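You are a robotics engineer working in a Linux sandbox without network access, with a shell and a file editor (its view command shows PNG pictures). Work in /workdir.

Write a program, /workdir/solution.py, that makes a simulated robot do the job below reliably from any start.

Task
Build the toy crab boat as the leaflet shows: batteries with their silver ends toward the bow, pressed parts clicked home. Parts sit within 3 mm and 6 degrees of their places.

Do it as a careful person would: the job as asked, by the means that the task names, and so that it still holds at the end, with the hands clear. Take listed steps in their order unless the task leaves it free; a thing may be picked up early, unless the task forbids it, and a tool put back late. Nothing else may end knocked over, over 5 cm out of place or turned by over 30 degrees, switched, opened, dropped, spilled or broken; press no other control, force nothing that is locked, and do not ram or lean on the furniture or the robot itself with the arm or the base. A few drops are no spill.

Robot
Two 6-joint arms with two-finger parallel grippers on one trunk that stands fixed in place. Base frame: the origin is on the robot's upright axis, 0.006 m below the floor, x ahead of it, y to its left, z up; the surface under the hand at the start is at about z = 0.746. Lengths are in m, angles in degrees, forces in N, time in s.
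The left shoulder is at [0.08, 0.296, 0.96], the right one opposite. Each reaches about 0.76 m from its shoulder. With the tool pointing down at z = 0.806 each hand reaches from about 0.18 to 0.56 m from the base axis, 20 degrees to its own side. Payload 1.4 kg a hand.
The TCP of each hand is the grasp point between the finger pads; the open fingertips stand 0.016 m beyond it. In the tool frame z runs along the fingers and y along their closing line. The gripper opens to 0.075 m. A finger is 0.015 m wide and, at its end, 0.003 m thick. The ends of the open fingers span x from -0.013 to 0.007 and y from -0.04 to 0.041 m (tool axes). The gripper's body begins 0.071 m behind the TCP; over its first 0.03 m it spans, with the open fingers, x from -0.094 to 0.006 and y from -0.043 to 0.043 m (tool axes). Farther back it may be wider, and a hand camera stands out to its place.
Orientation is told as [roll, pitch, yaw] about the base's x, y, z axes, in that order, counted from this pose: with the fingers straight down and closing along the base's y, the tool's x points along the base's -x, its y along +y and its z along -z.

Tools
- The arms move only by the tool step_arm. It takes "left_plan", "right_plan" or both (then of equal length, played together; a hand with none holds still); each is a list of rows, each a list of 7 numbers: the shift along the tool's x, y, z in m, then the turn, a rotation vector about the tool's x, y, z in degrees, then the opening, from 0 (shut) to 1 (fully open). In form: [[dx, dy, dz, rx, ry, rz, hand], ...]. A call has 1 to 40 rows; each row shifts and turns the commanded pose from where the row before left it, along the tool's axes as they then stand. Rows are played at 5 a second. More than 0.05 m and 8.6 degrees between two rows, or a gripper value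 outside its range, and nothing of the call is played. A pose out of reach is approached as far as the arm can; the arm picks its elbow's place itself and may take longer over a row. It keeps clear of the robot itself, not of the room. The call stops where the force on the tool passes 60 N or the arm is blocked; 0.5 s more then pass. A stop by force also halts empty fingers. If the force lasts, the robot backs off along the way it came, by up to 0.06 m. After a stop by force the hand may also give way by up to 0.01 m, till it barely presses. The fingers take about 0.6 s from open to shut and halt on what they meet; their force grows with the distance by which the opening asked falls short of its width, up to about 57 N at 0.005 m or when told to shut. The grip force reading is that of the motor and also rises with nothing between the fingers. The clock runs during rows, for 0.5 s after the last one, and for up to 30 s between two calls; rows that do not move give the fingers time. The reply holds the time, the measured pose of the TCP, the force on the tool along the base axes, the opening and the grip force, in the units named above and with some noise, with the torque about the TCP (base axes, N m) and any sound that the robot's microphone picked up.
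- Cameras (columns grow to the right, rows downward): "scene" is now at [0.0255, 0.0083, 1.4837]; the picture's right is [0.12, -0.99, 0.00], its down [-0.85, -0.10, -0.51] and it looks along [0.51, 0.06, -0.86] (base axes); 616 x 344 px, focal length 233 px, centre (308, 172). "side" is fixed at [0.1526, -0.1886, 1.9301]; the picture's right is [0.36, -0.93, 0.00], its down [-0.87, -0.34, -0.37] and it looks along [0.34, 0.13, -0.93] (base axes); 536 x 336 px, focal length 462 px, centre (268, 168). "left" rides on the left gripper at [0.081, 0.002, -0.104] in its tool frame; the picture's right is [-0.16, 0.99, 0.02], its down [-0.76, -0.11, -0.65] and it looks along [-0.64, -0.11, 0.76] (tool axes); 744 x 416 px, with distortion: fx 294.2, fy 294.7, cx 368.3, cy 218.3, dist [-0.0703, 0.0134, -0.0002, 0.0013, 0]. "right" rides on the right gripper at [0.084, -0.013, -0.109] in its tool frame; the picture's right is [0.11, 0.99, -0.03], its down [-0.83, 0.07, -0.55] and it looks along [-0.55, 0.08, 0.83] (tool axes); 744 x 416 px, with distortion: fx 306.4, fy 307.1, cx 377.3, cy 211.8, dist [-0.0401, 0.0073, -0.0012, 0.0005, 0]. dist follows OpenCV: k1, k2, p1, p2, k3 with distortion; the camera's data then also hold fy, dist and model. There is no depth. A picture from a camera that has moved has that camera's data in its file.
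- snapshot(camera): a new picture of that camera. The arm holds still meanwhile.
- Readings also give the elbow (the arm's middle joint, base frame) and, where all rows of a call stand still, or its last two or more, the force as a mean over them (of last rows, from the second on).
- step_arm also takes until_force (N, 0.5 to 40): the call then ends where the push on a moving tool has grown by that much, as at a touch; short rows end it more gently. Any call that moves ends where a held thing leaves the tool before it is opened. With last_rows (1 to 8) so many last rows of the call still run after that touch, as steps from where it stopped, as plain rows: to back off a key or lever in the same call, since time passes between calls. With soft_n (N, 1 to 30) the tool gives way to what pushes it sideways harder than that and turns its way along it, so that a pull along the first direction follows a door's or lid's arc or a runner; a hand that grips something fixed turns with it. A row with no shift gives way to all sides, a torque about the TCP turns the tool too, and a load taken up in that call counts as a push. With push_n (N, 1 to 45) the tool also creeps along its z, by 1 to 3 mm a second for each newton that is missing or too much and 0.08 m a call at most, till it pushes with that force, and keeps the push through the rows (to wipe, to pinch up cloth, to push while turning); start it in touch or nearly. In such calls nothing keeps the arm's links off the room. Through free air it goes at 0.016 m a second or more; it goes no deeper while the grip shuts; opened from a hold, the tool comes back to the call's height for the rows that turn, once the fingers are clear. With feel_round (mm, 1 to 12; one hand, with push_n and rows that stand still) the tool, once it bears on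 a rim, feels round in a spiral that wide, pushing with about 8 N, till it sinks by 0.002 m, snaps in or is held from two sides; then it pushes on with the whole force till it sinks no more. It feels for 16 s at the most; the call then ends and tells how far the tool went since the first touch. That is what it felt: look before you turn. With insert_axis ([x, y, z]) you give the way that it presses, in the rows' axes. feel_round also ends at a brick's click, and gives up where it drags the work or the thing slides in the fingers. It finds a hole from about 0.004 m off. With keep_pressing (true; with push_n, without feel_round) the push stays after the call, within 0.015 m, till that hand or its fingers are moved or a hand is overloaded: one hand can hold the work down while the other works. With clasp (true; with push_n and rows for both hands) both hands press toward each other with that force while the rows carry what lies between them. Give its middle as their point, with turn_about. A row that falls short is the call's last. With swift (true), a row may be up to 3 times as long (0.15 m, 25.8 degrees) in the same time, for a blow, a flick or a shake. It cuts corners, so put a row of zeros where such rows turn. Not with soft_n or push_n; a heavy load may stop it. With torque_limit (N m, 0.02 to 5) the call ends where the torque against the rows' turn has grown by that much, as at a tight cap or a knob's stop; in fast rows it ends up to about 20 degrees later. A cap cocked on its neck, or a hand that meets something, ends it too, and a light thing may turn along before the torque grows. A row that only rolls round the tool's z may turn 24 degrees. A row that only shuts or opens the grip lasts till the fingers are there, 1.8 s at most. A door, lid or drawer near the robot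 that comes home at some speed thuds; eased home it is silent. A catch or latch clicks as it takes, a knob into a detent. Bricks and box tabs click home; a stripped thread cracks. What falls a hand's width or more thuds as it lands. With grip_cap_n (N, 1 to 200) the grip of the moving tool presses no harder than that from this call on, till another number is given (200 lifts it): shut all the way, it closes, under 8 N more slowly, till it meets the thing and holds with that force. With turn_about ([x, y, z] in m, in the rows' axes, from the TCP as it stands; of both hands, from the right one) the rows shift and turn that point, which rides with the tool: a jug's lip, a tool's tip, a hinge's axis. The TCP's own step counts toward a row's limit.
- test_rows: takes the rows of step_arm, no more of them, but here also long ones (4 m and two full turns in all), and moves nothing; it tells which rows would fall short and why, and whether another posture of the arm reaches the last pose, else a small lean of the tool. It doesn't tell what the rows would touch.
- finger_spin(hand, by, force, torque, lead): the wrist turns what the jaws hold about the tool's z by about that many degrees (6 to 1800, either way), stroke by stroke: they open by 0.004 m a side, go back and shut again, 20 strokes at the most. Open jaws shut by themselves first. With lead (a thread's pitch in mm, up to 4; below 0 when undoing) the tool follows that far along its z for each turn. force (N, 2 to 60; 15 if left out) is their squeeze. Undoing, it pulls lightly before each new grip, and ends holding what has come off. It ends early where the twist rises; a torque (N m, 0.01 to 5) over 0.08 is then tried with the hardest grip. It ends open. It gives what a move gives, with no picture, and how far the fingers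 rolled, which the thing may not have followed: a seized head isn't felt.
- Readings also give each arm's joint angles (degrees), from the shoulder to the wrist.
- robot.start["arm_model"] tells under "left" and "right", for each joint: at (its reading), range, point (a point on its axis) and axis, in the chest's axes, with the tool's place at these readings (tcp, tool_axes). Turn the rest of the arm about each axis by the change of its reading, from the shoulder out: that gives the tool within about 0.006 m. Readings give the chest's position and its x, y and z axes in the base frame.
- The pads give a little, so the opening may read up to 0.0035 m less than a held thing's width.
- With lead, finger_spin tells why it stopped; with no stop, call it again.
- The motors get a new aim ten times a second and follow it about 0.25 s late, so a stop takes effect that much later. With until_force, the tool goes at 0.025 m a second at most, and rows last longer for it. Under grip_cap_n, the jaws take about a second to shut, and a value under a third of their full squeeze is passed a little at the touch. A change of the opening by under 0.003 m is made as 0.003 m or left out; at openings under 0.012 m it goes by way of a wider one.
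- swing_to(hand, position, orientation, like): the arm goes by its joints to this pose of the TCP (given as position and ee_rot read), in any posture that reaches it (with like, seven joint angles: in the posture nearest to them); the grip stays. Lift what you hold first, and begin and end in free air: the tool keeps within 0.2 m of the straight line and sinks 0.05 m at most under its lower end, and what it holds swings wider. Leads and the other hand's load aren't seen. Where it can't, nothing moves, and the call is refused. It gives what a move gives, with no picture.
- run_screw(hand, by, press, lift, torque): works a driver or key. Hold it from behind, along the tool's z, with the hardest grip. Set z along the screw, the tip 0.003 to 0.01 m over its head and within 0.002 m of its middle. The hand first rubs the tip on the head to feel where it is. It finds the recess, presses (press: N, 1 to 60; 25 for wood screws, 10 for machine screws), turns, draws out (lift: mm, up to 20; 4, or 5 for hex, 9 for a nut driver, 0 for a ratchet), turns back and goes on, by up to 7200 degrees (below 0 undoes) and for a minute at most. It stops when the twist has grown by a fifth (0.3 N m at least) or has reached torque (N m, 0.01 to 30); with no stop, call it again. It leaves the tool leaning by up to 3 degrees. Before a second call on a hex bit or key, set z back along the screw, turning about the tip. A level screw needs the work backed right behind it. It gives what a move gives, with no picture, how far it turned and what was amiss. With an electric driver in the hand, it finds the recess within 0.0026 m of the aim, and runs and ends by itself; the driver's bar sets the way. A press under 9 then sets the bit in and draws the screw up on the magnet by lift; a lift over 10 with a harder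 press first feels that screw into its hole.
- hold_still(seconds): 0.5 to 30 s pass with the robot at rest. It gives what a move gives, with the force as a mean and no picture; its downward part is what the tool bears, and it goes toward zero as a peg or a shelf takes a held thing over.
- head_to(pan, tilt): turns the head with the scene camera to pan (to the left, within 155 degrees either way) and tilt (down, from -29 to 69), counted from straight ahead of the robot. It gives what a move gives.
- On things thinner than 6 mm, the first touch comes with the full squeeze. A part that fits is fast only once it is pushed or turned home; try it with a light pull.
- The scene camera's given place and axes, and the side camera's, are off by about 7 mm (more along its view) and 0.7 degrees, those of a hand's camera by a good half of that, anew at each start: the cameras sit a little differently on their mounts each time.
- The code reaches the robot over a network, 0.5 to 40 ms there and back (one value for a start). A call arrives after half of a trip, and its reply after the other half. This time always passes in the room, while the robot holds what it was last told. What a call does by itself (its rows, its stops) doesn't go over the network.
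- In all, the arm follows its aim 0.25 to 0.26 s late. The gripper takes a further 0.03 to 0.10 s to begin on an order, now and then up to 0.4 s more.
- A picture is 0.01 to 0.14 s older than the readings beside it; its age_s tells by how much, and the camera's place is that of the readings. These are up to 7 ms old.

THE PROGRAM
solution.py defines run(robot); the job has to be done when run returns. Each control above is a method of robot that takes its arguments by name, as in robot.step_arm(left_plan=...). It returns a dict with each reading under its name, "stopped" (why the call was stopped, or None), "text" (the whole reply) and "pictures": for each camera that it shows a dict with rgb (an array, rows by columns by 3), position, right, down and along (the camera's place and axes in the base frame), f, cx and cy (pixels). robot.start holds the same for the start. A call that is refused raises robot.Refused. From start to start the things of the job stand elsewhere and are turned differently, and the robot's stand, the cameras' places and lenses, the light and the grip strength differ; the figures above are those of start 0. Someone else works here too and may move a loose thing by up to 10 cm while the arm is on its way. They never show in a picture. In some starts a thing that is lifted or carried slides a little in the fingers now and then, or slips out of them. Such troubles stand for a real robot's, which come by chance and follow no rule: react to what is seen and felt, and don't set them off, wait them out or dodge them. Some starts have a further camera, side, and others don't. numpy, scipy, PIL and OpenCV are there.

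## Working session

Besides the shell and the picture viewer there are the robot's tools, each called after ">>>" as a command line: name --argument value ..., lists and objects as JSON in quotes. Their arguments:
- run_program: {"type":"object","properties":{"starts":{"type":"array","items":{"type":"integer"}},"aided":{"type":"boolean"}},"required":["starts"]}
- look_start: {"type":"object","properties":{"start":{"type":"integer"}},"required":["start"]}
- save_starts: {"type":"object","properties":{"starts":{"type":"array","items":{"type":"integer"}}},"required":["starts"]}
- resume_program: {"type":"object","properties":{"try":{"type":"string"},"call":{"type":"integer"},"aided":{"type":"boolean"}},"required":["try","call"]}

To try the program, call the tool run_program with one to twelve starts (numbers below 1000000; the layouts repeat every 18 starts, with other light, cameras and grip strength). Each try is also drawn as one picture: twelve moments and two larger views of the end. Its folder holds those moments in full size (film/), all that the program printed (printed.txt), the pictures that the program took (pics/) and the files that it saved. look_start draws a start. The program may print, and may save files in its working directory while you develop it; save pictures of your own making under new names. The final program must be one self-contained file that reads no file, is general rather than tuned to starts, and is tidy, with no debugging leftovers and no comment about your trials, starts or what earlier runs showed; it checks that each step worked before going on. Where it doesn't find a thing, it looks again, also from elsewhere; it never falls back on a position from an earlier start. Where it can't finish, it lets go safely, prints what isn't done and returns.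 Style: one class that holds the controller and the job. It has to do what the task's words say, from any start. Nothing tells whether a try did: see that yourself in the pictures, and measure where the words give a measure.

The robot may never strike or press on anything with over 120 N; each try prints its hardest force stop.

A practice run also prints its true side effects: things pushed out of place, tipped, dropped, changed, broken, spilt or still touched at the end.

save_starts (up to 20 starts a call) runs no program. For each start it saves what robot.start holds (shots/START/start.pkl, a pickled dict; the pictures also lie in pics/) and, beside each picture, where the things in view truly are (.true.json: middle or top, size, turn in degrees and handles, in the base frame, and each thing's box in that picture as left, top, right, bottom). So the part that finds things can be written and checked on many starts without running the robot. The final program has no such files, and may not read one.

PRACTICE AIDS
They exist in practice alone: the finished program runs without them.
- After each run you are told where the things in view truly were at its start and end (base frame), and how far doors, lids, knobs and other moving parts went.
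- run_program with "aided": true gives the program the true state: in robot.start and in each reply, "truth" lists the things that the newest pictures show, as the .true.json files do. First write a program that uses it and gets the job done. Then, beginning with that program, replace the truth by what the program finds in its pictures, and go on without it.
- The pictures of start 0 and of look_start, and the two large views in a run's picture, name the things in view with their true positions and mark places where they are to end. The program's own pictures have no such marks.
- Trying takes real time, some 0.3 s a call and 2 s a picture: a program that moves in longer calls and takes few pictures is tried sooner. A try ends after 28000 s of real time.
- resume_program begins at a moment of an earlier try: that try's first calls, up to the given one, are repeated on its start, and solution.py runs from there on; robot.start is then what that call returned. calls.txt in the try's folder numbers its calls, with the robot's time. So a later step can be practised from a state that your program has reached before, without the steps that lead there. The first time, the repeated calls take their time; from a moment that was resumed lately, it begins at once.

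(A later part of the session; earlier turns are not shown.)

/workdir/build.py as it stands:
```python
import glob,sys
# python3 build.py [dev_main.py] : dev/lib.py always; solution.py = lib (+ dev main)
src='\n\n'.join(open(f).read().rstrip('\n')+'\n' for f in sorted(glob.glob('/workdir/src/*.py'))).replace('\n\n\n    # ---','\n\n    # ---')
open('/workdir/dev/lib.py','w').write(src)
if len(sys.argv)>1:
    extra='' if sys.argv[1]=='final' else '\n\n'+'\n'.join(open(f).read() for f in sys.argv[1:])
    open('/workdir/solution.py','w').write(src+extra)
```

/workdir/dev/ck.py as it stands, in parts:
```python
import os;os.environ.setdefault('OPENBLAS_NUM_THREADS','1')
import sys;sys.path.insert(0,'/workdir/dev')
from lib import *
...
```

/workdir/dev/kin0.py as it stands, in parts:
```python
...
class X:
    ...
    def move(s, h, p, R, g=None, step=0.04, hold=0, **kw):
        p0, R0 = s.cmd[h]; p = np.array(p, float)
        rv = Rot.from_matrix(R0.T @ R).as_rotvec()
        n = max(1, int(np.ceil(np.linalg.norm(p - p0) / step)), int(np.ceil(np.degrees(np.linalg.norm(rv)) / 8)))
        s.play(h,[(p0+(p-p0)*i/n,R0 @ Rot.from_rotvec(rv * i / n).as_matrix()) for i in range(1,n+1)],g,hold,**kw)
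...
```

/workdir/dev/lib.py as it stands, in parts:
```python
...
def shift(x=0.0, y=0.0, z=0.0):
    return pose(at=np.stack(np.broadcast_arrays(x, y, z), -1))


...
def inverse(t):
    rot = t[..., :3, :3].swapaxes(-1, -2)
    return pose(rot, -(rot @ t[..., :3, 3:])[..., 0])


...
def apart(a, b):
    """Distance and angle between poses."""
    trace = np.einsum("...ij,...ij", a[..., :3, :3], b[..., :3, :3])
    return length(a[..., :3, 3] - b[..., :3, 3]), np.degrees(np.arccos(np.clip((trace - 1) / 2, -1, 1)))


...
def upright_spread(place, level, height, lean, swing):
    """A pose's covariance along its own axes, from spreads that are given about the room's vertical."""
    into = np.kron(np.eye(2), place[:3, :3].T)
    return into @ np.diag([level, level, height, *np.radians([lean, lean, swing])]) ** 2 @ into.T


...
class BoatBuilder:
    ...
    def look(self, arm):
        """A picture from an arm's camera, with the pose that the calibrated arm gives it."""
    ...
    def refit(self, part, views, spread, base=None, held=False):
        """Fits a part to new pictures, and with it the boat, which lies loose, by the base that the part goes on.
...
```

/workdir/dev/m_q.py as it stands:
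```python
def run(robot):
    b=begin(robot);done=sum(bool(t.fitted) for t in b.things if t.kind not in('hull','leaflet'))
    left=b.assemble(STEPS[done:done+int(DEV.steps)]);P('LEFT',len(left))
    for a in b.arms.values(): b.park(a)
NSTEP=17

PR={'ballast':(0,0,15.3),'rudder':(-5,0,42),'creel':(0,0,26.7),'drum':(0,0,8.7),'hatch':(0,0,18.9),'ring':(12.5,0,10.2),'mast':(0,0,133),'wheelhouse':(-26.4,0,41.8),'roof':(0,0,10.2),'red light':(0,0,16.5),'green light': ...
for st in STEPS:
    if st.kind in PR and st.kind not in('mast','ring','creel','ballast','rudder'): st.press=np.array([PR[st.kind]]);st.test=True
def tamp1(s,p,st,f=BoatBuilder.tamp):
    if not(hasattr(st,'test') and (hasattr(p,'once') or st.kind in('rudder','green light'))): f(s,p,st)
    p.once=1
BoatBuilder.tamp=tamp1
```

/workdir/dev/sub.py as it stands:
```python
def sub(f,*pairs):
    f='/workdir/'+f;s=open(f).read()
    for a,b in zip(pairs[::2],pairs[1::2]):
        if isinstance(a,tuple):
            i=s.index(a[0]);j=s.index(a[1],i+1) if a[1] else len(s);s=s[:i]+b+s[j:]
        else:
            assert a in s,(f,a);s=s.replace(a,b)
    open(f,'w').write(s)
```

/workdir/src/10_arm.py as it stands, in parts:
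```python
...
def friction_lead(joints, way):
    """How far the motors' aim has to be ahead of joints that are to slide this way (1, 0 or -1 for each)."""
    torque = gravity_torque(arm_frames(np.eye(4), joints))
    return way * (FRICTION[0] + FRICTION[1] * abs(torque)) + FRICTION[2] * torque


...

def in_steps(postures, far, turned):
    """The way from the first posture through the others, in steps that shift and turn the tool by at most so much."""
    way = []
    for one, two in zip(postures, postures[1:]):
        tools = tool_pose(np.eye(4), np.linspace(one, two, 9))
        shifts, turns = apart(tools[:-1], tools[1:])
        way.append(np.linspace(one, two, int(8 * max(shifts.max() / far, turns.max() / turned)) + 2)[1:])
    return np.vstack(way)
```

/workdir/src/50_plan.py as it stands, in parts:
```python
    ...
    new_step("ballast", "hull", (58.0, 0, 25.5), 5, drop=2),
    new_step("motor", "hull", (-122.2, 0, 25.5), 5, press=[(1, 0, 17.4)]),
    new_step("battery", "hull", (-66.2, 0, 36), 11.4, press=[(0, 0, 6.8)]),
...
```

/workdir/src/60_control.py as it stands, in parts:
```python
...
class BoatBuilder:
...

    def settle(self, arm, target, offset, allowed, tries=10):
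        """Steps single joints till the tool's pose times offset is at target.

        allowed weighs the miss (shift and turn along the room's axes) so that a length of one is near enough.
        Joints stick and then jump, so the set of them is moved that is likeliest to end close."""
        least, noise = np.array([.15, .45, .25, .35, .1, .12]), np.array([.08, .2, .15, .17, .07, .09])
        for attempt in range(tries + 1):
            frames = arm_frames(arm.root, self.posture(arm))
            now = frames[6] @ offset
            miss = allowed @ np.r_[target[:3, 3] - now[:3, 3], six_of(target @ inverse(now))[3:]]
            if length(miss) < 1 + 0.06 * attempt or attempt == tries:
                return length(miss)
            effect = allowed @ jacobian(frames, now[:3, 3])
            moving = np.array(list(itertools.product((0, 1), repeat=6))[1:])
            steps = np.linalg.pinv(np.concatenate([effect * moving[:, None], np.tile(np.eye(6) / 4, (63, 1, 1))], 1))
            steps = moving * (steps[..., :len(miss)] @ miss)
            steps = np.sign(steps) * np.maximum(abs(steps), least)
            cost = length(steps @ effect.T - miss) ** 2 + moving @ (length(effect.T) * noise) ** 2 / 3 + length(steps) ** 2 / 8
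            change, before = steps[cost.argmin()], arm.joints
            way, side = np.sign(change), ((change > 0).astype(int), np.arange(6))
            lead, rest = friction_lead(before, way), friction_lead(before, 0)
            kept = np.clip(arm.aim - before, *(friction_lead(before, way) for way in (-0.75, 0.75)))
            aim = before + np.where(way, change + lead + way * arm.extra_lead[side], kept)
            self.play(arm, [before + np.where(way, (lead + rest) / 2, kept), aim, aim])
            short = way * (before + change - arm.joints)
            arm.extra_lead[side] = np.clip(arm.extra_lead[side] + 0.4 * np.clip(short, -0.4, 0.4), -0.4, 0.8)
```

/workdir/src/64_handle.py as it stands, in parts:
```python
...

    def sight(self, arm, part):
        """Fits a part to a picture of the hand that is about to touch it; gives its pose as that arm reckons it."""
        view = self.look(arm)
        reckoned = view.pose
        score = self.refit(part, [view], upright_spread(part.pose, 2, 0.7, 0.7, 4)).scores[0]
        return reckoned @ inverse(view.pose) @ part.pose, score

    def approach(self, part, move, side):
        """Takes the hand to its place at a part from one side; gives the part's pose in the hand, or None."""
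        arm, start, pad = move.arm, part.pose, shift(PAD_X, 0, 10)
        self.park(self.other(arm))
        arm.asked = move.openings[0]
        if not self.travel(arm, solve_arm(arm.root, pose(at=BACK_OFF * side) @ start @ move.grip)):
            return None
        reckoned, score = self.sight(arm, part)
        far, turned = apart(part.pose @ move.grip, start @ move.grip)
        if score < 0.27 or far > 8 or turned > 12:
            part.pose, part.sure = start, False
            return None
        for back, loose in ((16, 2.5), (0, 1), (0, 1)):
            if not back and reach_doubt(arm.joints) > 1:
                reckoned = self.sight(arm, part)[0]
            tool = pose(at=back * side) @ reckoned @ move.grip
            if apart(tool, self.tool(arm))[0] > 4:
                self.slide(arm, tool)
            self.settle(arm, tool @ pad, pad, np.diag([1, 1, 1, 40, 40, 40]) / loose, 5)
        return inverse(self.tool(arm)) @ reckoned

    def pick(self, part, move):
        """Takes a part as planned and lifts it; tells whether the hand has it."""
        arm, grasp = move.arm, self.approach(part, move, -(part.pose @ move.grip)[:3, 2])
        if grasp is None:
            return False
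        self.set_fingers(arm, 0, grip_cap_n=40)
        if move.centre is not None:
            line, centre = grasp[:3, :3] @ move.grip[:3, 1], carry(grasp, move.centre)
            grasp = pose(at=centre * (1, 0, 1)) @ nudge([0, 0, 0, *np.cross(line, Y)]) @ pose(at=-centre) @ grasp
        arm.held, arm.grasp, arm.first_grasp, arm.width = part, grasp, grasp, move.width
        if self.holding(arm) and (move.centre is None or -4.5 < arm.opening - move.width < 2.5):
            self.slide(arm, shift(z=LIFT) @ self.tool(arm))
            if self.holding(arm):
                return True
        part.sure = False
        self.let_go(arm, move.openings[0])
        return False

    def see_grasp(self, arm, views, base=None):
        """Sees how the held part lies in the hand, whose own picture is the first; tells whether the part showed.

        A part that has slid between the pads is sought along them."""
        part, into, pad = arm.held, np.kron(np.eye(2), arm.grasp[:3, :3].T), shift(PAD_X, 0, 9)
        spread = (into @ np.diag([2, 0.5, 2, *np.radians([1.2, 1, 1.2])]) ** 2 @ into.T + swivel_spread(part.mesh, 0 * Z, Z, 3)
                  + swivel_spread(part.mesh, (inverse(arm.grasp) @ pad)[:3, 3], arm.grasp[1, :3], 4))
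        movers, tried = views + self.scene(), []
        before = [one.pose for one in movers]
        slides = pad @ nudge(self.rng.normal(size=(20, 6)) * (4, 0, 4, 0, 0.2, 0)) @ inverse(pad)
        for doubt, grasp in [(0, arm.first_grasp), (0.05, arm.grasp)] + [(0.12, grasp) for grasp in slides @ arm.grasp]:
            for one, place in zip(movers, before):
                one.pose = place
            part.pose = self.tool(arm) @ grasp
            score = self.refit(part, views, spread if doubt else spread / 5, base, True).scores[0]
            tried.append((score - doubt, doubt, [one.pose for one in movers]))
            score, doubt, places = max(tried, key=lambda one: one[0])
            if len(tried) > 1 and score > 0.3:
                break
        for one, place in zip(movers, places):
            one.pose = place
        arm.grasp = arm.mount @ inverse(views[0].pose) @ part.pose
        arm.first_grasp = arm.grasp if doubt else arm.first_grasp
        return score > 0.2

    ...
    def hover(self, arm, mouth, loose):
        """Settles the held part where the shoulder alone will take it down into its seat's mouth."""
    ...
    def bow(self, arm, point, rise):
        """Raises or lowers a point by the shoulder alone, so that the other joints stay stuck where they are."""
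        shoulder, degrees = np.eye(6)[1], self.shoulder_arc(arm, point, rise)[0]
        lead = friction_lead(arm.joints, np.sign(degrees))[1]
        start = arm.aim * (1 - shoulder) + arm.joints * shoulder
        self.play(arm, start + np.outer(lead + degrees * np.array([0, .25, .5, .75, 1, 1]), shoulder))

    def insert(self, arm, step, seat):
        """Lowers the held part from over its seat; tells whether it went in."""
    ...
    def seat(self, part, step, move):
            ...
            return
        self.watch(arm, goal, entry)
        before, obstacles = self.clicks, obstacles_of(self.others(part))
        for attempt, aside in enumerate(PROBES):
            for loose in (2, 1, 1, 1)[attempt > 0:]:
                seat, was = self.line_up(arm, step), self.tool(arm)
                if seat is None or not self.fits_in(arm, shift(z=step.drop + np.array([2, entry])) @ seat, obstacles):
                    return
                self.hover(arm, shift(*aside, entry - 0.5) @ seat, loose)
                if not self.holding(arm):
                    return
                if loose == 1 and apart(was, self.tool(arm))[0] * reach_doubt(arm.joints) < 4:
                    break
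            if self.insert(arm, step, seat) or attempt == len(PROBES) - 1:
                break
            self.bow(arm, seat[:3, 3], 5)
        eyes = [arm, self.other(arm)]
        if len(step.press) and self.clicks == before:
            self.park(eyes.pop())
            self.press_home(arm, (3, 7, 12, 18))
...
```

```bash
cd /workdir; cat > /tmp/e.py <<'EOF'
import sys;sys.path.insert(0,'/workdir/dev')
from sub import sub
sub('src/50_plan.py','(-122.2, 0, 25.5)','(-123.3, 0, 25.5)')
sub('src/10_arm.py','def in_steps(','''def elbow_jitter(joints):
    """How far off the elbow's motor is aimed, as the robot meets each new aim to half a millimetre only."""
    return 0.11 / np.sin(np.radians(max(joints[2] - 13.8, 10)) / 2)


def in_steps(''')
sub('src/60_control.py','''    def settle(self, arm,''','''    def resting_aim(self, arm):
        """The aim nearest to the present one at which friction safely holds every joint."""
        share = np.full(6, 0.6)
        share[2] = np.clip(1 - 2.6 * elbow_jitter(arm.joints), 0, 0.6)
        return arm.joints + np.clip(arm.aim - arm.joints, *(friction_lead(arm.joints, way) for way in (-share, share)))

    def settle(self, arm,''',
'''        least, noise = np.array([.15, .45, .25, .35, .1, .12]), np.array([.08, .2, .15, .17, .07, .09])
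''','''        jitter = elbow_jitter(arm.joints)
        least, noise = np.array([.15, .45, 1.5 * jitter, .35, .1, .12]), np.array([.08, .2, jitter, .17, .07, .09])
''',
'''            kept = np.clip(arm.aim - before, *(friction_lead(before, way) for way in (-0.75, 0.75)))
''','''            kept = self.resting_aim(arm) - before
''',
'''            short = way * (before + change - arm.joints)
            arm.extra_lead[side] = np.clip(arm.extra_lead[side] + 0.4 * np.clip(short, -0.4, 0.4), -0.4, 0.8)''',
'''            short = np.clip(way * (before + change - arm.joints), -0.4, 0.4)
            arm.extra_lead[side] = np.clip(arm.extra_lead[side] + short * np.minimum(0.4, 0.07 / noise), -0.4, 0.8)''')
sub('src/64_handle.py','start = arm.aim * (1 - shoulder)','start = self.resting_aim(arm) * (1 - shoulder)',
'''        arm.held, arm.grasp, arm.first_grasp, arm.width = part, grasp, grasp, move.width
''','''        arm.held, arm.grasp, arm.first_grasp, arm.width, arm.match = part, grasp, grasp, move.width, 1
''',
'if len(tried) > 1 and score > 0.3:','if len(tried) > 1 and score > np.clip(0.8 * arm.match, 0.2, 0.3):',
'''        arm.first_grasp = arm.grasp if doubt else arm.first_grasp
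''','''        arm.first_grasp, arm.match = arm.grasp if doubt else arm.first_grasp, score
''',
'''                self.hover(arm, shift(*aside, entry - 0.5) @ seat, loose)
''','''                miss = self.hover(arm, shift(*aside, entry - 0.5) @ seat, loose)
''',
'if loose == 1 and apart(was','if loose == 1 and miss < 2 and apart(was')
EOF
python3 /tmp/e.py; sed -n 1,200p src/40_edges.py
```

```text
# ---------------------------------------------------------------- fitting shapes to pictures

# The room's light, and that light as the boat's wood throws it back.
LIGHTS = np.array([(1, 1, 1), (.8, .74, .68), (.6, .52, .42), (.45, .33, .2)])


def tint(rgb, white):
    """Brightness, redness and yellowness of colours, where white is the table's colour."""
    red, green, blue = np.moveaxis(rgb / np.float32(white), -1, 0)
    total = red + green + blue + 0.3
    return np.stack([np.log(total / 3.3), (red - green) / total, ((red + green) / 2 - blue) / total], -1)


def paint_distance(tints, paints):
    """Squared distance of tints from paints, in units of each paint's spread."""
    hue = unit(PAINT_TABLE[:, 1:3] + 1e-6).astype(np.float32)[paints]
    off, spread = tints - PAINT_TABLE[paints, :3], PAINT_TABLE[paints, 3:]
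    return ((off[..., 0] / spread[..., 0]) ** 2 + (dot(off[..., 1:], hue) / spread[..., 1]) ** 2
            + ((off[..., 1] * hue[..., 1] - off[..., 2] * hue[..., 0]) / spread[..., 2]) ** 2)


def cast(eye, ways, bodies):
    """What rays from one point meet first: its distance, normal, paint and the body's index (-1 for none)."""
    nearness, normal = np.full(len(ways), 1e-6), np.zeros((len(ways), 3))
    paint, owner = np.zeros(len(ways), int), np.full(len(ways), -1)
    for number, body in enumerate(bodies):
        mesh, rot = body.mesh, body.pose[:3, :3]
        origin = (eye - body.pose[:3, 3]) @ rot
        toward = mesh.middle - origin
        reach = toward @ toward - mesh.radius ** 2
        rays = np.flatnonzero(ways @ (rot @ toward) > np.sqrt(reach)) if reach > 0 else np.arange(len(ways))
        if not len(rays):
            continue
        corners = mesh.corners - origin
        height = dot(mesh.normals, corners[mesh.faces[:, 0]])
        front = np.flatnonzero(height < -1e-6)
        if not len(front):
            continue
        triangles, local = corners[mesh.faces[front].T], (ways[rays] @ rot).astype(np.float32)
        near = local @ (mesh.normals[front] / height[front, None]).T.astype(np.float32)
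        for side in unit(np.cross(triangles, triangles[[1, 2, 0]])).astype(np.float32):
            near *= local @ side.T <= 1e-6
        face = near.argmax(1)
        near = near[np.arange(len(rays)), face]
        closer = near > nearness[rays]
        rays, face = rays[closer], front[face[closer]]
        nearness[rays], normal[rays], paint[rays], owner[rays] = near[closer], mesh.normals[face] @ rot.T, mesh.paints[face], number
    return 1 / nearness, normal, paint, owner


def visible_edges(view, body, scene, most=260, focus=None):
    """Points along the edges of a body that should show in a picture, with the paints on their two sides."""
    mesh, to_camera, eye = body.mesh, inverse(view.pose) @ body.pose, view.pose[:3, 3]
    corners = carry(to_camera, mesh.corners)
    facing = (dot(mesh.normals @ to_camera[:3, :3].T, corners[mesh.faces[:, 0]]) < 0)[mesh.beside].sum(1)
    chosen = (facing == 1) | (mesh.marked & (facing == 2))
    edges = mesh.edges[chosen]
    a, b = corners[edges.T]
    run = np.cumsum(np.r_[0, length(unit(a) - unit(b)) * view.focal[0]])
    steps = np.arange(0.7, run[-1], max(2.0, run[-1] / most / 4))
    edge = np.searchsorted(run, steps) - 1
    share = (steps - run[edge]) / np.diff(run)[edge]
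    points, along = a[edge] + share[:, None] * (b - a)[edge], unit(b - a)[edge]
    kept = np.flatnonzero((points[:, 2] > 25) & in_picture(view, to_pixels(view, points), 4))
    if focus is not None:
        kept = kept[length(carry(view.pose, points[kept]) - focus) < 75]
    kept = kept[np.linspace(0, len(kept), min(most, len(kept)), endpoint=False).astype(int)]
    points, along = points[kept], along[kept]
    sight, aside = unit(points), unit(np.cross(points, along)) / view.focal[0]
    ways = unit(sight + np.array([0, -1.3, 1.3])[:, None, None] * aside).reshape(-1, 3) @ view.pose[:3, :3].T
    reach, normal, paint, _ = (np.reshape(x, (3, len(points)) + x.shape[1:]) for x in cast(eye, ways, scene + view.robot))
    shows = (paint[1] != paint[2]) | (dot(normal[1], normal[2]) < 0.85)
    own = mesh.paints[mesh.beside[chosen][edge[kept]]]
    shows &= (facing[chosen][edge[kept]] == 1) | (np.sort(own, 1) == np.sort(paint[1:].T, 1)).all(1)
    shows &= (reach[0] > length(points) - 0.5) & (paint != PAINT["robot"]).all(0)
    contrast = length((PAINT_TABLE[paint[1, shows], :3] - PAINT_TABLE[paint[2, shows], :3]) * (1.5, 8, 8)).clip(0.4, 1)
    return Record(points=carry(inverse(to_camera), points[shows]), along=along[shows] @ to_camera[:3, :3], contrast=contrast,
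                  paints=paint[1:, shows].T, ends=edges[edge[kept[shows]]], share=share[kept[shows]])


def edge_candidates(view, place, edges, reach, lights):
    """Searches the picture across each edge point: the search lines, and where and how well edges fit on them."""
    to_camera = inverse(view.pose) @ place
    pixels = to_pixels(view, carry(to_camera, edges.points))
    along = unit(to_pixels(view, carry(to_camera, edges.points + 0.05 * edges.along)) - pixels)
    across = along[:, ::-1] * (-1, 1)
    steps = np.arange(-2 * int(reach) - 5, 2 * int(reach) + 6) / 2
    line = pixels[:, None] + steps[:, None] * across[:, None]
    colour = sum(sample(view.rgb, line + offset * along[:, None]).astype(np.float32) for offset in (-1, 0, 1)) / 3
    slope = length(colour[:, 4:] + colour[:, 3:-1] - colour[:, 1:-3] - colour[:, :-4]) / 3
    before, peak, after = slope[:, :-2], slope[:, 1:-1], slope[:, 2:]
    tints = tint(colour, view.white * lights[:, None, None])
    worth = (peak > before) * (peak >= after) * peak ** 2 / (peak ** 2 + (2.5 + length(colour[:, 3:-3]) / 45) ** 2)
    for side, part in enumerate((tints[:, :, :-6], tints[:, :, 6:])):
        worth = worth * (0.1 + 0.9 / (1 + (paint_distance(part, edges.paints[:, side, None]).min(0) / 12) ** 2))
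    offset = steps[3:-3] + np.clip((after - before) / np.maximum(2 * (2 * peak - before - after), 1e-3), -1, 1) / 2
    best = np.argsort(-worth, 1)[:, :4]
    return across, dot(pixels, across)[:, None] + np.take_along_axis(offset, best, 1), np.take_along_axis(worth, best, 1)


def edge_errors(line, blur):
    """For each edge point: how far off the picture's edge is, its weight, its fit, and its gradient in space."""
    view = line.view
    local = carry(inverse(view.pose) @ line.body.pose, line.edges.points * line.stretch)
    probes = dot(to_pixels(view, local + np.vstack([np.zeros(3), 0.01 * np.eye(3)])[:, None]), line.across)
    off = line.spots - probes[0][:, None]
    like = line.worth * np.exp(-0.5 * (off / blur) ** 2)
    total = like.sum(1)
    return (like * off).sum(1) / (total + 1e-9), total / (total + 0.25), like.max(1), local, 100 * (probes[1:] - probes[0]).T


def fit_edges(views, scene, bodies, movers, reaches=(6, 3), stretch=1e-6, focus=None, lights=LIGHTS[:1]):
    """Moves things and cameras till the edges of the bodies meet the pictures'; gives how well each body fits.

    A mover is a list of things and views that move as one, and the covariance of the first one's pose, about
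    its middle and along its own axes. The first body may also grow by stretch. Of the others, only the edges
    near the focus count."""
    size, grown = 1 + 6 * len(movers), 1.0
    prior, moved = np.linalg.inv(block_diag(stretch ** 2, *[spread for _, spread in movers])), np.zeros(size)
    for reach in reaches:
        lines = []
        for view, body in itertools.product(views, bodies):
            first = body is bodies[0]
            edges = visible_edges(view, body, scene, 900 if body.mesh.radius > 90 else 300, None if first else focus)
            if len(edges.points) > 3:
                edges.points = edges.points * (grown if first else 1)
                across, spots, worth = edge_candidates(view, body.pose, edges, reach, lights)
                lines.append(Record(view=view, body=body, edges=edges, across=across, spots=spots, worth=worth, stretch=1.0))
        for blur in np.geomspace(max(reach / 2, 1), max(reach / 5, 0.7), 5):
            normal, pull = prior.copy(), -prior @ moved
            pivots = [group[0].pose @ shift(*group[0].mesh.middle) if hasattr(group[0], "mesh") else group[0].pose
                      for group, _ in movers]
            for line in lines:
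                line.error, line.weight, line.fit, local, gradient = edge_errors(line, blur)
                rows = np.zeros((len(local), size))
                if line.body is bodies[0]:
                    rows[:, 0] = dot(gradient, local - carry(inverse(line.view.pose), line.body.pose[:3, 3]))
                for number, (group, _) in enumerate(movers):
                    sign = among(line.body, group) - among(line.view, group)
                    if sign:
                        into = inverse(pivots[number]) @ line.view.pose
                        push = sign * gradient @ into[:3, :3].T
                        rows[:, 1 + 6 * number:7 + 6 * number] = np.hstack([push, np.cross(carry(into, local), push)])
                weight = line.weight / blur ** 2 / (1 + line.weight.sum() / 150)
                normal, pull = normal + rows.T @ (rows * weight[:, None]), pull + rows.T @ (weight * line.error)
            change = np.linalg.solve(normal, pull)
            moved, grown = moved + change, grown * (1 + change[0])
            for line in lines:
                line.stretch *= 1 + change[0] * (line.body is bodies[0])
            for (group, _), pivot, step in zip(movers, pivots, nudge(change[1:].reshape(-1, 6))):
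                for one in group:
                    one.pose = nudge(six_of(pivot @ step @ inverse(pivot) @ one.pose))
    fits, counts = np.zeros((2, len(bodies)))
    for line in lines:
        own = np.array([line.body is body for body in bodies])
        fits, counts = fits + own * (line.fit @ line.edges.contrast), counts + own * line.edges.contrast.sum()
    return Record(scores=fits / (counts + 8), counts=counts, grown=grown, lines=lines)


def camera_movers(views):
    return [([view], view.slack) for view in views]


def upright_spread(place, level, height, lean, swing):
    """A pose's covariance along its own axes, from spreads that are given about the room's vertical."""
    into = np.kron(np.eye(2), place[:3, :3].T)
    return into @ np.diag([level, level, height, *np.radians([lean, lean, swing])]) ** 2 @ into.T


def swivel_spread(mesh, point, axis, degrees):
    """The covariance of a thing's pose that comes of its turning about one of its own lines."""
    twist = np.radians(degrees) * np.r_[np.cross(axis, mesh.middle - point), axis]
    return np.outer(twist, twist)
```

```bash
cd /workdir; cat > /tmp/e.py <<'EOF'
import sys;sys.path.insert(0,'/workdir/dev')
from sub import sub
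sub('src/64_handle.py',('    def sight(','    def approach('),'''    def sight(self, arm, part):
        """Fits a part to a picture of the hand that is about to touch it, unless it is hidden there.

        Gives its pose as that arm reckons it, and how well it fits."""
        view, known = self.look(arm), part.pose
        reckoned = view.pose
        fit = self.refit(part, [view], upright_spread(known, 2, 0.7, 0.7, 4))
        if fit.counts[0] < 25:
            part.pose = known
            return known, 1
        return reckoned @ inverse(view.pose) @ part.pose, fit.scores[0]

''')
EOF
python3 /tmp/e.py; python3 build.py dev/m_base.py dev/m_q.py
```

```text
(no output)
```

>>> run_program --starts '[14,16,2]' --aided true

```text
start 14: the program ran to its end; ended at 2548 s after 1770 calls; force stops 0; side effects: none; picture: runs/033_start14/film.png
truly, at the start (base frame, m): ballast bar middle [0.505, -0.33, 0.755], turned 43.0 degrees; toy creel middle [0.407, 0.25, 0.761], turned -125.0 degrees; toy creel middle [0.346, 0.171, 0.761], turned -41.0 degrees; fish hatch middle [0.569, -0.482, 0.758], turned 83.0 degrees; winch drum middle [0.606, 0.256, 0.759], turned -107.0 degrees; wheelhouse middle [0.769, -0.444, 0.769], turned 71.0 degrees; smoke stack middle [0.423, -0.4, 0.765], turned 73.0 degrees; boat mast middle [0.604, 0.446, 0.815], turned 121.0 degrees; life ring middle [0.644, -0.479, 0.752], turned -60.0 degrees; boat rudder middle [0.638, 0.113, 0.769], turned -82.0 degrees; battery middle [0.262, 0.088, 0.754], turned -7.0 degrees; battery middle [0.42, 0.143, 0.754], turned 30.0 degrees; boat motor middle [0.506, 0.444, 0.757], turned -114.0 degrees; boat deck middle [0.371, -0.185, 0.76], turned -86.0 degrees; cabin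 roof middle [0.377, 0.388, 0.759], turned 125.0 degrees; red side light middle [0.222, 0.285, 0.754], turned 62.0 degrees
truly, at the end (base frame, m): ballast bar middle [0.569, -0.155, 0.782], turned 104.0 degrees; toy creel middle [0.522, 0.038, 0.836], turned 104.0 degrees; toy creel middle [0.532, -0.002, 0.836], turned -76.0 degrees; fish hatch middle [0.542, -0.044, 0.834], turned 104.0 degrees; winch drum middle [0.552, -0.085, 0.839], turned -77.0 degrees; wheelhouse middle [0.566, -0.143, 0.845], turned -77.0 degrees; smoke stack middle [0.563, -0.128, 0.889], turned 58.0 degrees; boat mast middle [0.577, -0.191, 0.891], turned -77.0 degrees; life ring middle [0.585, -0.22, 0.828], turned -8.0 degrees; boat rudder middle [0.507, 0.106, 0.792], turned -78.0 degrees; battery middle [0.554, -0.091, 0.785], turned -76.0 degrees; battery middle [0.539, -0.032, 0.785], turned -76.0 degrees; boat motor middle [0.524, 0.03, 0.783], turned -76.0 degrees; boat deck middle [0.555, -0.097, 0.831], turned -76.0 degrees; cabin roof middle [0.566, -0.143, 0.872], turned -77.0 degrees; red side light middle [0.589, -0.159, 0.88], turned 36.0 degrees

start 16: the program ran to its end; ended at 3924 s after 2469 calls; force stops 0; side effects: none; picture: runs/033_start16/film.png
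truly, at the start (base frame, m): ballast bar middle [0.625, 0.119, 0.74], turned 162.0 degrees; toy creel middle [0.427, -0.417, 0.745], turned 104.0 degrees; toy creel middle [0.313, 0.117, 0.745], turned 131.0 degrees; fish hatch middle [0.393, -0.572, 0.742], turned 136.0 degrees; winch drum middle [0.631, 0.394, 0.743], turned 79.0 degrees; wheelhouse middle [0.676, -0.559, 0.753], turned -117.0 degrees; smoke stack middle [0.361, 0.075, 0.749], turned -173.0 degrees; boat mast middle [0.438, 0.295, 0.8], turned 51.0 degrees; life ring middle [0.616, -0.281, 0.737], turned 140.0 degrees; boat rudder middle [0.234, 0.257, 0.753], turned 112.0 degrees; battery middle [0.368, 0.375, 0.739], turned -167.0 degrees; battery middle [0.378, 0.31, 0.739], turned -74.0 degrees; boat motor middle [0.355, 0.175, 0.741], turned 112.0 degrees; boat deck middle [0.353, -0.143, 0.744], turned -90.0 degrees; cabin roof middle [0.683, 0.312, 0.743], turned -124.0 degrees; red side light middle [0.518, -0.577, 0.738], turned 110.0 degrees
truly, at the end (base frame, m): ballast bar middle [0.517, -0.169, 0.766], turned -87.0 degrees; toy creel middle [0.507, 0.029, 0.821], turned -87.0 degrees; toy creel middle [0.509, -0.012, 0.821], turned 93.0 degrees; fish hatch middle [0.512, -0.055, 0.819], turned -87.0 degrees; winch drum middle [0.514, -0.096, 0.823], turned -87.0 degrees; wheelhouse middle [0.331, -0.478, 0.763], turned 1.0 degrees; smoke stack middle [0.361, 0.075, 0.749], turned -173.0 degrees; boat mast middle [0.52, -0.206, 0.875], turned -90.0 degrees; life ring middle [0.521, -0.236, 0.812], turned -116.0 degrees; boat rudder middle [0.502, 0.098, 0.776], turned -82.0 degrees; battery middle [0.514, -0.104, 0.769], turned -87.0 degrees; battery middle [0.511, -0.043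, 0.77], turned -87.0 degrees; boat motor middle [0.507, 0.021, 0.767], turned -87.0 degrees; boat deck middle [0.514, -0.11, 0.816], turned -87.0 degrees; cabin roof middle [0.358, -0.478, 0.766], turned 180.0 degrees; red side light middle [0.365, -0.496, 0.787], turned -3.0 degrees

start 2: the program ran to its end; ended at 2814 s after 1538 calls; force stops 0; side effects: boat red is still touched; boat mast is still touched; picture: runs/033_start2/film.png
truly, at the start (base frame, m): ballast bar middle [0.374, 0.302, 0.754], turned 81.0 degrees; toy creel middle [0.426, -0.222, 0.759], turned 179.0 degrees; toy creel middle [0.238, 0.522, 0.759], turned 175.0 degrees; fish hatch middle [0.251, 0.455, 0.756], turned 2.0 degrees; winch drum middle [0.672, 0.237, 0.757], turned 111.0 degrees; wheelhouse middle [0.698, -0.143, 0.767], turned 168.0 degrees; smoke stack middle [0.545, -0.231, 0.764], turned 75.0 degrees; boat mast middle [0.321, 0.37, 0.815], turned 116.0 degrees; life ring middle [0.434, -0.353, 0.751], turned -46.0 degrees; boat rudder middle [0.596, 0.445, 0.767], turned -50.0 degrees; battery middle [0.312, 0.29, 0.753], turned 94.0 degrees; battery middle [0.417, 0.534, 0.753], turned -176.0 degrees; boat motor middle [0.443, 0.304, 0.755], turned -165.0 degrees; boat deck middle [0.37, 0.049, 0.758], turned -73.0 degrees; cabin roof middle [0.356, 0.439, 0.758], turned 177.0 degrees; red side light middle [0.61, -0.259, 0.752], turned -91.0 degrees
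truly, at the end (base frame, m): ballast bar middle [0.585, 0.01, 0.781], turned -73.0 degrees; toy creel middle [0.528, 0.204, 0.836], turned 107.0 degrees; toy creel middle [0.54, 0.163, 0.836], turned 107.0 degrees; fish hatch middle [0.552, 0.122, 0.834], turned 106.0 degrees; winch drum middle [0.565, 0.08, 0.839], turned 107.0 degrees; wheelhouse middle [0.609, 0.015, 0.854], turned -102.0 degrees; smoke stack middle [0.545, -0.231, 0.764], turned 75.0 degrees; boat mast middle [0.596, -0.024, 0.892], turned 77.0 degrees; life ring middle [0.604, -0.056, 0.828], turned -3.0 degrees; boat rudder middle [0.508, 0.271, 0.791], turned -73.0 degrees; battery middle [0.549, 0.134, 0.784], turned -75.0 degrees; battery middle [0.567, 0.074, 0.784], turned -74.0 degrees; boat motor middle [0.53, 0.195, 0.782], turned -73.0 degrees; boat deck middle [0.569, 0.068, 0.831], turned -73.0 degrees; cabin roof middle [0.621, 0.013, 0.879], turned -102.0 degrees; red side light middle [0.627, 0.01, 0.951], turned 132.0 degrees
```

```bash
cd /workdir; dev/sm 033 | cut -c1-700
```

```text
## 033_start14
2 ballast: <2R c12 w55> 13:slid True 2 [0.8 1.5] 19:slid True 2 [0.1 0.1] in m[0.2 -0.2 0.4 -0.1 0.3 -0] 
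31 motor: <31L c16 w30> 43:slid True 2 [0.1 2.4] 48:slid True 2 [0.3 0.2] x 56:slid True 2 [0.1 0.6] x 65:slid True 2 [0.2 0.8] in PF[18] m[0.2 1 0.5 0.1 -0 -1.4] 80:tamp !snap PT[40] m[0 0 0 0 0 -0.] 
97 battery: <97L c16 w14> 118:slid True 2 [0.5 0.9] 123:slid True 2 [0.3 0.8] in !snap PT[3] m[0 0 0 0 0 0.] 
137 battery: <137R c14 w14> 157:slid True 2 [0.6 1.1] 160:slid True 2 [0.3 0.8] in !snap PT[7] m[0 0 0 0 -0 0.] 
173 rudder: <173L c20 w14> 194:slid True 2 [0.6 1.8] 197:slid True 2 [0.2 0] x 206:slid True 2 [0.2 0.1] x 214:slid True 2 [0.3 0] x 225:slid True 2 [0.1 0.5] x 237:slid True 2 [0 0.2] x 250:slid True 2 [0.2 0.3] x 258:slid True 2 [0.1 0.1] in PF[3] m[-0.3 0.8 -0.2 1.2 -0.2 33.2] <276L c13 w4> 296:slid True 2 [1.7 0.8] 299:slid True 2 [0.1 0.2] x 310:slid True 2 [0.2 0.1] 322:slid True 2 [0.1 0.3] in m[-0.5 0.2 0.1 0.1 -0.1 -0.9] 
336 gather: 
336 deck: <336R c11 w50> 348:slid True 2 [0.7 0.1] 354:slid True 2 [0.1 0] 366:slid True 2 [0.1 0] 378:slid True 2 [0 0.] in !snap PT[7] m[0 0 0 0 0 0.] 
392 creel: <392L c11 w39> 395:noappr nopick s14 s50 s14 locT <406L c13 w39> 426:slid True 2 [0.8 1.9] 430:slid True 2 [0.4 0.5] x 441:slid True 2 [0.2 0.8] x 450:slid True 2 [0.4 1.8] 462:slid True 2 [0.2 0.9] x 472:slid True 2 [0.5 1.3] 484:slid True 2 [0.3 0.4] 496:slid True 2 [0.3 1.6] x 511:slid True 2 [0.5 1.6] 523:slid True 2 [0.2 0.4] 535:slid True 2 [0.6 1.1] x 550:slid True 2 [0.3 0.9] 562:slid True 2 [0.2 0.1] 574:slid True 2 [0.2 0.1] x 589:slid True 2 [0 0.3] 601:slid True 2 [0.1 0.5] 613:slid True 2 [0.1 0.2] in PF[3] m[-0.2 -0.6 -0 -0.3 0.1 -0.4] 
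632 creel: <632L c10 w39> 652:slid True 2 [0.5 1] 664:slid True 2 [0.2 1.7] 676:slid True 2 [0.6 1.6] 688:slid True 2 [0.3 0.5] x 703:slid True 2 [0.6 2.5] 715:slid True 2 [0.4 2] 727:slid True 2 [0.7 1.1] x 742:slid True 2 [0.3 0.8] 754:slid True 2 [0.3 1.4] 766:slid True 2 [0.2 0.5] in PF[3] m[-1 -0.2 -0.6 -0 -0 0.2] 
785 drum: <785L c14 w18> 811:slid True 2 [2 0.8] 823:slid True 2 [0.2 0.4] 835:slid True 2 [0.4 0.7] 847:slid True 2 [0.1 0.1] in PF[18] m[0.2 1.8 -0.7 0.5 0 0.5] 866:tamp PF[47] m[0.8 -0.2 0.4 0.3 -0.1 -0.2] 
892 hatch: <892R c12 w12> 913:slid True 2 [0.5 0.6] 921:slid True 2 [0.2 0.7] 933:slid True 2 [0.5 0.4] in PF[18] m[0.1 -0.6 -0 0.5 0 0.1] 955:tamp PF[47] m[0 -0.6 0.7 0.4 -0.1 -0.5] 
970 ring: <970R c19 w36> 991:slid True 2 [0.8 0.9] 996:slid True 2 [0.1 0.6] in m[-0.3 -1.1 -0.3 0.1 0.1 -0.1] 
1008 mast: <1008L c11 w7> 1025:slid True 2 [1.7 0.5] <1033R c11 w7> 1049:slid True 2 [1.5 0.9] 1052:slid True 2 [0.2 0.3] in m[-0.2 0.1 0.4 -0 -0.3 8.4] <1069R c11 w7> 1089:slid True 2 [0.8 0.9] 1093:slid True 2 [0.1 0.2] in m[-0.2 -0.1 0.3 0.1 -0.2 -9.8] <1105R c11 w7> 1123:slid True 2 [1.5 0.6] 1127:slid True 2 [0.1 0.3] in m[0.1 -0 0.4 -0 -0.4 -1.1] 
1140 wheelhouse: <1140R c28 w57> 1155:slid True 2 [4 2.] <1162R c14 w3> 1177:slid True 2 [0.4 0.2] 1184:slid True 2 [0.1 0.1] x 1193:slid True 2 [0.1 0.2] in PF[18] m[-0.3 0.3 -0.2 0.4 -0 -0] 1212:tamp PF[47] m[-1.2 -0 0.1 -0.6 1.5 -0.2] 
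1234 roof: <1234L c9 w12> 1257:slid True 2 [0.6 1.8] <1263R c12 w12> 1285:slid True 2 [0.3 0.8] 1288:slid True 2 [0 0.3] in !snap PT[12] m[0 0 0 0 -0 -0.] 
1301 red light: <1301L c19 w13> 1324:slid True 22 [5.8 1.3] 1330:slid True 2 [0.7 0.4] 1342:slid True 2 [0.8 0.8] 1354:slid True 2 [0.6 0.2] x 1369:slid True 2 [1.7 1.4] 1381:slid True 2 [1 1.8] 1393:slid True 2 [0.2 1.2] x 1408:slid True 2 [0.8 1.6] 1420:slid True 2 [0.5 0.1] 1432:slid True 2 [0.6 0.5] x 1448:slid True 2 [1 0.5] 1460:slid True 2 [1 0.3] 1472:slid True 2 [0.7 0.1] x 1488:slid True 2 [1.4 1] 1500:slid True 22 [0.9 0.7] 1512:slid True 2 [1.1 0.8] x 1527:slid True 2 [0.4 2] 1539:slid True 2 [0.6 2.4] 1551:slid True 22 [0.4 0.4] x 1566:slid True 2 [0.1 1.5] 1578:slid True 2 [0.2 1.6] 1590:slid True 2 [3.2 2.1] in PF[18] m[3.5 -0.5 0.3 0.4 0.1 0.4] 1612:tamp 1615:noappr s14 locT 
1658 green light: <1658R c20 w13> 1681:slid True 2 [1.8 1.4] 1686:slid True 2 [0.5 0.2] in !snap PT[7] m[0 0 0 -0 -0 -0.] 
1703 stack: <1703R c9 w22> 1718:slid True 2 [0.9 1.3] 1725:slid True 2 [0.5 0.3] 1737:slid True 2 [0.3 0.2] in PF[18] m[0.6 0.4 0 0.1 0 0.1] 1751:tamp !(right hand): the arm was blocked (han PF[40] m[-0.6 0.1 -0.3 -0 -0.1 -0.4] 
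 1769:LEFT 0 end 1769 2542 3672
## 033_start16
2 ballast: <2L c11 w24> 17:slid True 2 [4.3 1.2] <25R c13 w24> 40:slid True 2 [1.2 1.4] 45:slid True 2 [0.5 0.1] in m[0.2 0 0.1 0.1 -0.2 0.4] 
55 motor: <55L c10 w24> 66:slid True 2 [1.2 3.5] <71L c13 w24> 83:slid True 2 [0.3 1.8] 88:slid True 2 [0.1 0.9] x 103:slid True 2 [0.3 1.2] x 116:slid True 2 [0.2 1.2] in PF[18] m[3.5 -0.4 -2.7 -1.9 0.3 -2] 133:tamp !snap PT[40] m[0 0 0 0 -0 0.] 
158 battery: <158L c18 w14> 179:slid True 2 [0.5 0.7] 185:slid True 2 [0.2 0.3] in !snap PT[12] m[0 0 0 0 -0 -0.] 
203 battery: <203L c12 w14> 215:slid True 2 [0.9 0.6] <220R c15 w14> 223:noappr nopick s14 locT <229R c15 w14> 251:slid True 2 [0.9 0.6] 256:slid True 2 [0.4 1.1] 268:slid True 2 [0.1 0.4] in !snap PF[18] m[0 0 0 0 -0 0.] 
281 rudder: <281L c13 w4> 302:slid True 2 [1 0.7] 309:slid True 2 [0.1 0.2] in PF[3] m[0.8 -0.3 -0.6 -0.1 -1.5 -1.3] 
326 gather: <326R c18 w36> 345:slid True 2 [1 0.9] 
350 deck: <350R c9 w48> 369:slid True 2 [0.4 0.3] 377:slid True 2 [0 0.1] 389:slid True 2 [0.1 0.1] 401:slid True 2 [0.1 0.1] x 416:slid True 2 [0.1 0.3] 428:slid True 2 [0.1 0.3] 440:slid True 2 [0.2 0.5] x 455:slid True 2 [0.1 0.3] in PF[18] m[0.7 -0.1 0.8 -0.3 -1.2 -0.3] 470:tamp PF[47] m[0.4 0.4 1 -0.5 -1.2 -0.2] PF[47] m[0.2 -0.8 0.4 0.1 -0.8 0.1] PF[47] m[0.3 0.4 0.9 -0.4 -1.4 -0] 532:tamp PF[47] m[0.2 0.4 0.9 -0.6 -1.2 0.2] PF[47] m[-4.1 3.2 4.2 0 -0.9 0.8] <575R c10 w50> 597:slid True 2 [3 2.4] 607:slid True 2 [1.4 1.6] x 621:slid True 2 [0 0.] x 635:slid True 2 [0.1 0.1] 647:slid True 2 [0.1 0] 659:slid True 2 [0 0.] x 670:slid True 2 [0.1 0] x 683:slid True 2 [0 0.] x 694:slid True
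739 creel: <739L c11 w39> 754:slid True 2 [3 2.7] 757:slid True 2 [0.9 3.6] x 772:slid True 2 [0.6 1] x 781:slid True 2 [0.5 1.8] in m[0.1 -0.3 -0.3 -0.1 0.2 -0.2] 
792 creel: <792R c12 w39> 809:slid True 2 [1.4 0.8] 815:slid True 2 [0.5 2.3] x 826:slid True 2 [0.4 2.2] in PF[3] m[-0.5 0.2 -0.2 0 0 -0.6] 
843 drum: <843L c13 w18> 860:slid True 2 [1.3 1.4] 864:slid True 2 [0.2 0.3] in PF[18] m[0.3 -0.1 0.1 -0.2 0.1 0.3] 883:tamp PF[47] m[-0.9 0.3 0.9 0.1 -0.1 0.9] 
904 hatch: <904R c11 w12> 926:slid True 2 [2.5 1.5] 932:slid True 2 [0.4 0.4] in PF[18] m[-0.4 -0.5 0.3 0.3 -0.4 -0.2] 951:tamp PF[47] m[-0.5 -0.4 -0.2 -0.1 -0.1 0.2] 
974 ring: <974R c13 w36> 997:slid True 2 [0.4 2] 1003:slid True 2 [0.2 1.2] in m[-0.2 -0.8 -0.2 -0.3 -0 0.1] 
1012 mast: <1012L c18 w7> 1027:slid True 2 [0.5 2.4] 1032:slid True 2 [0.1 1.7] in PF[3] m[0.1 -0.2 0.5 0.2 0.1 5.8] <1052R c10 w7> 1069:slid True 2 [0.9 0.3] 1075:slid True 2 [0.2 0.3] x 1087:slid True 2 [0.2 0.3] x 1094:slid True 2 [0.4 0.3] 1106:slid True 2 [0.4 0.4] x 1121:slid True 2 [0.1 0.5] 1133:slid True 2 [0.4 0.4] 1145:slid True 2 [0.3 0.3] x 1160:slid True 2 [0.3 0.2] 1172:slid True 2 [0.3 0.4] 1184:slid True 2 [0.1 0.3] x 1199:slid True 2 [0.3 0.6] 1211:slid True 2 [0.4 0.8] 1223:slid True 2 [0.1 0.3] x 1238:slid True 2 [0.3 1] 1250:slid True 2 [0.4 0.6] 1262:slid True 2 [0.1 0.3] x 1277:slid True 2 [0.4 0.6] 1289:slid True 2 [0.4 0.1] 1301:slid True 2 [0.1 0.3] x PF[3] m[1.9 1.
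1494 wheelhouse: <1494R c14 w3> 1523:slid True 4 [13.7 0.6] 1530:slid True 2 [0.7 1.3] 1542:slid True 2 [0.1 0] x 1555:slid True 2 [0.3 0.3] x 1565:slid True 2 [0.1 0.2] x 1573:slid True 2 [0.2 0.6] x 1581:slid True 2 [0.3 0.5] x 1595:slid True 2 [0.2 0.3] x 1605:slid True 2 [0.1 0.3] x 1612:slid True 2 [0.1 0.1] x PF[18] m[-2.8 -12.5 -0.1 -9.7 1.4 1.1] unsure s14 s50 s140 s14 locT <1646R c8 w51> 1667:slid True 2 [5.7 5.3] <1672R c9 w51> 1691:slid True 2 [0.8 0.4] 1694:slid True 2 [0.3 0.3] 1706:slid True 2 [0.3 0.9] 1718:slid True 2 [0.1 0.2] x 1733:slid True 2 [0.6 0.3] 1745:slid True 2 [0.2 0.5] !right hand out of reach, approached as 1759:slid True 2 [0.1 0.3] x 1774:slid True 2 [0.4 0.2
2035 roof: <2035L c16 w12> 2059:slid True 2 [5.9 2] 2068:slid True 2 [1 4.3] in !snap PT[18] m[0 0 0 -0 -0 0.] 
2089 red light: <2089R c17 w13> 2107:slid True 2 [1.9 4.9] !right hand out of reach, approached as 2109:REFUSED swing_to it found no way there; nothing moved !right hand out of reach, approached as 2112:REFUSED swing_to it found no way there; nothing moved !right hand out of reach, approached as 2115:REFUSED swing_to it found no way there; nothing moved !right hand out of reach, approached as 2118:REFUSED swing_to it found no way there; nothing moved !right hand out of reach, approached as 2121:REFUSED swing_to it found no way there; nothing moved <2126L c19 w13> 2138:slid True 22 [0.7 1.7] 2143:slid True 11 [8.8 8.5] 2143:NOFIT 2145:slid True 3 [10.7 25.5] s14 locT <2155L c20 w13> 2173:slid
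2197 green light: <2197R c26 w13> 2225:slid True 2 [2.6 0.4] 2235:slid True 2 [0.1 0.7] 2247:slid True 2 [0.1 0.3] 2259:slid True 2 [0.1 0.5] in PF[18] m[-0.7 -2.7 -0.4 0.5 -0.4 -0.3] <2281R c14 w13> 2308:slid False 22 [1.5 0.4] !snap 2310:slid False 22 [4.8 1.6] s14 s50 s140 s120 s120 s120 s120 !right hand out of reach, approached as 2364:REFUSED swing_to it found no way there; nothing moved 2365:NO WAY right [7.3 20 144.1 8.3 28.2 6.7] [9 11.5 156.4 -6.1  s120 s120 s120 s120 !right hand out of reach, approached as 2387:NO WAY right [53.6 19.1 128.6 -2.5 -4 -33.5] [52.1 22.7 127  s120 s120 s120 s120 !left hand out of reach, approached as  2415:NO WAY left [-34 16.4 135 36.9 28.1 79.7] [-36.
 2468:LEFT 2 end 2468 3917 4861
## 033_start2
2 ballast: <2L c16 w25> 14:slid True 2 [0.7 0.2] 23:slid True 2 [1.6 0.5] x 35:slid True 2 [1.7 0.4] in m[-0.4 -0.5 0.3 0.2 -0.7 -0.1] 
49 motor: <49L c14 w25> 64:slid True 2 [1.9 0.5] 72:slid True 2 [0.2 0.3] in !snap PT[18] m[0 0 0 -0 0 -0.] 
87 battery: <87L c13 w14> 109:slid True 2 [1.1 0.7] 116:slid True 2 [0.2 0.3] x 128:slid True 2 [0.4 0.4] in !snap PT[12] m[0 0 0 0 -0 -0.] 
149 battery: <149L c12 w14> 162:slid True 2 [1 0.7] <167L c14 w14> 181:slid True 2 [0.8 1] 189:slid True 2 [0.2 0.2] in !snap PT[12] m[0 0 0 0 0 0.] 
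203 rudder: <203L c13 w4> 226:slid True 2 [0.7 0.9] 231:slid True 2 [0.1 0.2] in m[0.1 0.7 -0.7 0.2 -0.5 -0.2] 
241 gather: <241L c14 w18> 256:slid True 2 [1.2 1.2] 
261 deck: <261L c10 w48> 275:slid True 2 [0.2 0.1] 284:slid True 2 [0 0.] in !snap PT[12] m[0 0 0 0 -0 0.] 
306 creel: <306L c10 w40> 319:slid True 2 [0.4 1.2] 324:slid True 2 [0.2 0.4] in m[-0.2 -0.1 -0.1 0.1 -0.1 -0.3] 
335 creel: <335R c8 w40> 350:slid True 2 [1 1.4] <355L c10 w40> 370:slid True 2 [0.4 0.6] 376:slid True 2 [0.3 0.5] in m[1.3 -0 0.2 -0.1 -0.1 0.2] 
383 drum: <383L c11 w18> 403:slid True 2 [2.4 0.5] 411:slid True 2 [0.1 0.2] in PF[18] m[0.2 -0 0.3 -0.4 0.1 0.1] 431:tamp PF[47] m[-0.6 0.3 0.9 -0.5 -0.1 0.1] 
449 hatch: <449L c11 w12> 461:slid True 2 [1.2 0.9] 467:slid True 2 [0.4 0.6] in PF[18] m[0.2 -0.3 0.6 -0 0.2 -0.3] 486:tamp PF[47] m[-0.3 0.4 -0.3 -0.1 -0.4 -0.7] 
507 ring: <507R c18 w36> 529:slid True 2 [2.2 1.1] 535:slid True 2 [0.2 0.3] in PF[3] m[0.3 -0.8 -0.3 -0.2 -0 0] 
549 mast: <549L c17 w7> 567:slid True 2 [0.4 1.3] 571:slid True 2 [1.1 0.2] in m[-0.1 -0 0.3 -0.1 -0 2.8] 
580 wheelhouse: <580R c13 w3> 596:slid True 2 [1.9 0.8] <601L c11 w52> 617:slid True 2 [2.5 0.9] 622:slid True 2 [0.1 0.1] 634:slid True 2 [0.2 0.1] 641:slid True 2 [0.1 0.1] in PF[18] m[-1.8 0.3 0.1 0.1 0.9 -0.4] 661:tamp PF[47] m[0.2 -0.1 -0.3 -0.7 -0.3 -0] 
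688 roof: <688L c9 w12> 706:slid True 2 [1.2 1.1] <711L c12 w12> 732:slid True 2 [2.5 1.4] 735:slid True 2 [0.2 0.2] in !snap PT[3] m[0 0 0 -0 0 -0.] 
752 red light: <752R c16 w13> 773:slid True 2 [0.4 1.5] <778L c19 w13> 798:slid True 2 [0.9 1.2] 804:slid True 2 [0.7 0.8] x 815:slid False 22 [1.1 1.4] 817:slid True 2 [1.2 1.7] s14 locT <827L c18 w13> 849:slid False 22 [1.8 1.1] 851:slid True 2 [0.7 2] s14 locT <861L c20 w13> 883:slid True 2 [1.7 1.9] 893:slid False 22 [2.6 0.7] 895:slid True 2 [2.4 0.4] s14 s50 s14 locT <912L c20 w13> 931:slid True 22 [1.2 0.8] 943:slid False 22 [0.4 1.4] 945:slid True 2 [1.3 1.2] s14 locT <955L c21 w13> 974:slid True 22 [2.8 1.8] 983:slid False 22 [2.6 0.1] 985:slid True 2 [2.9 0.5] s14 locT <997L c21 w13> 1011:slid True 22 [1.1 2.8] 1023:slid False 22 [2 3.6] 1025:slid True 2 [1.6 2.8] s14 locT <1036L c
 1537:LEFT 3 end 1537 2798 4321
```

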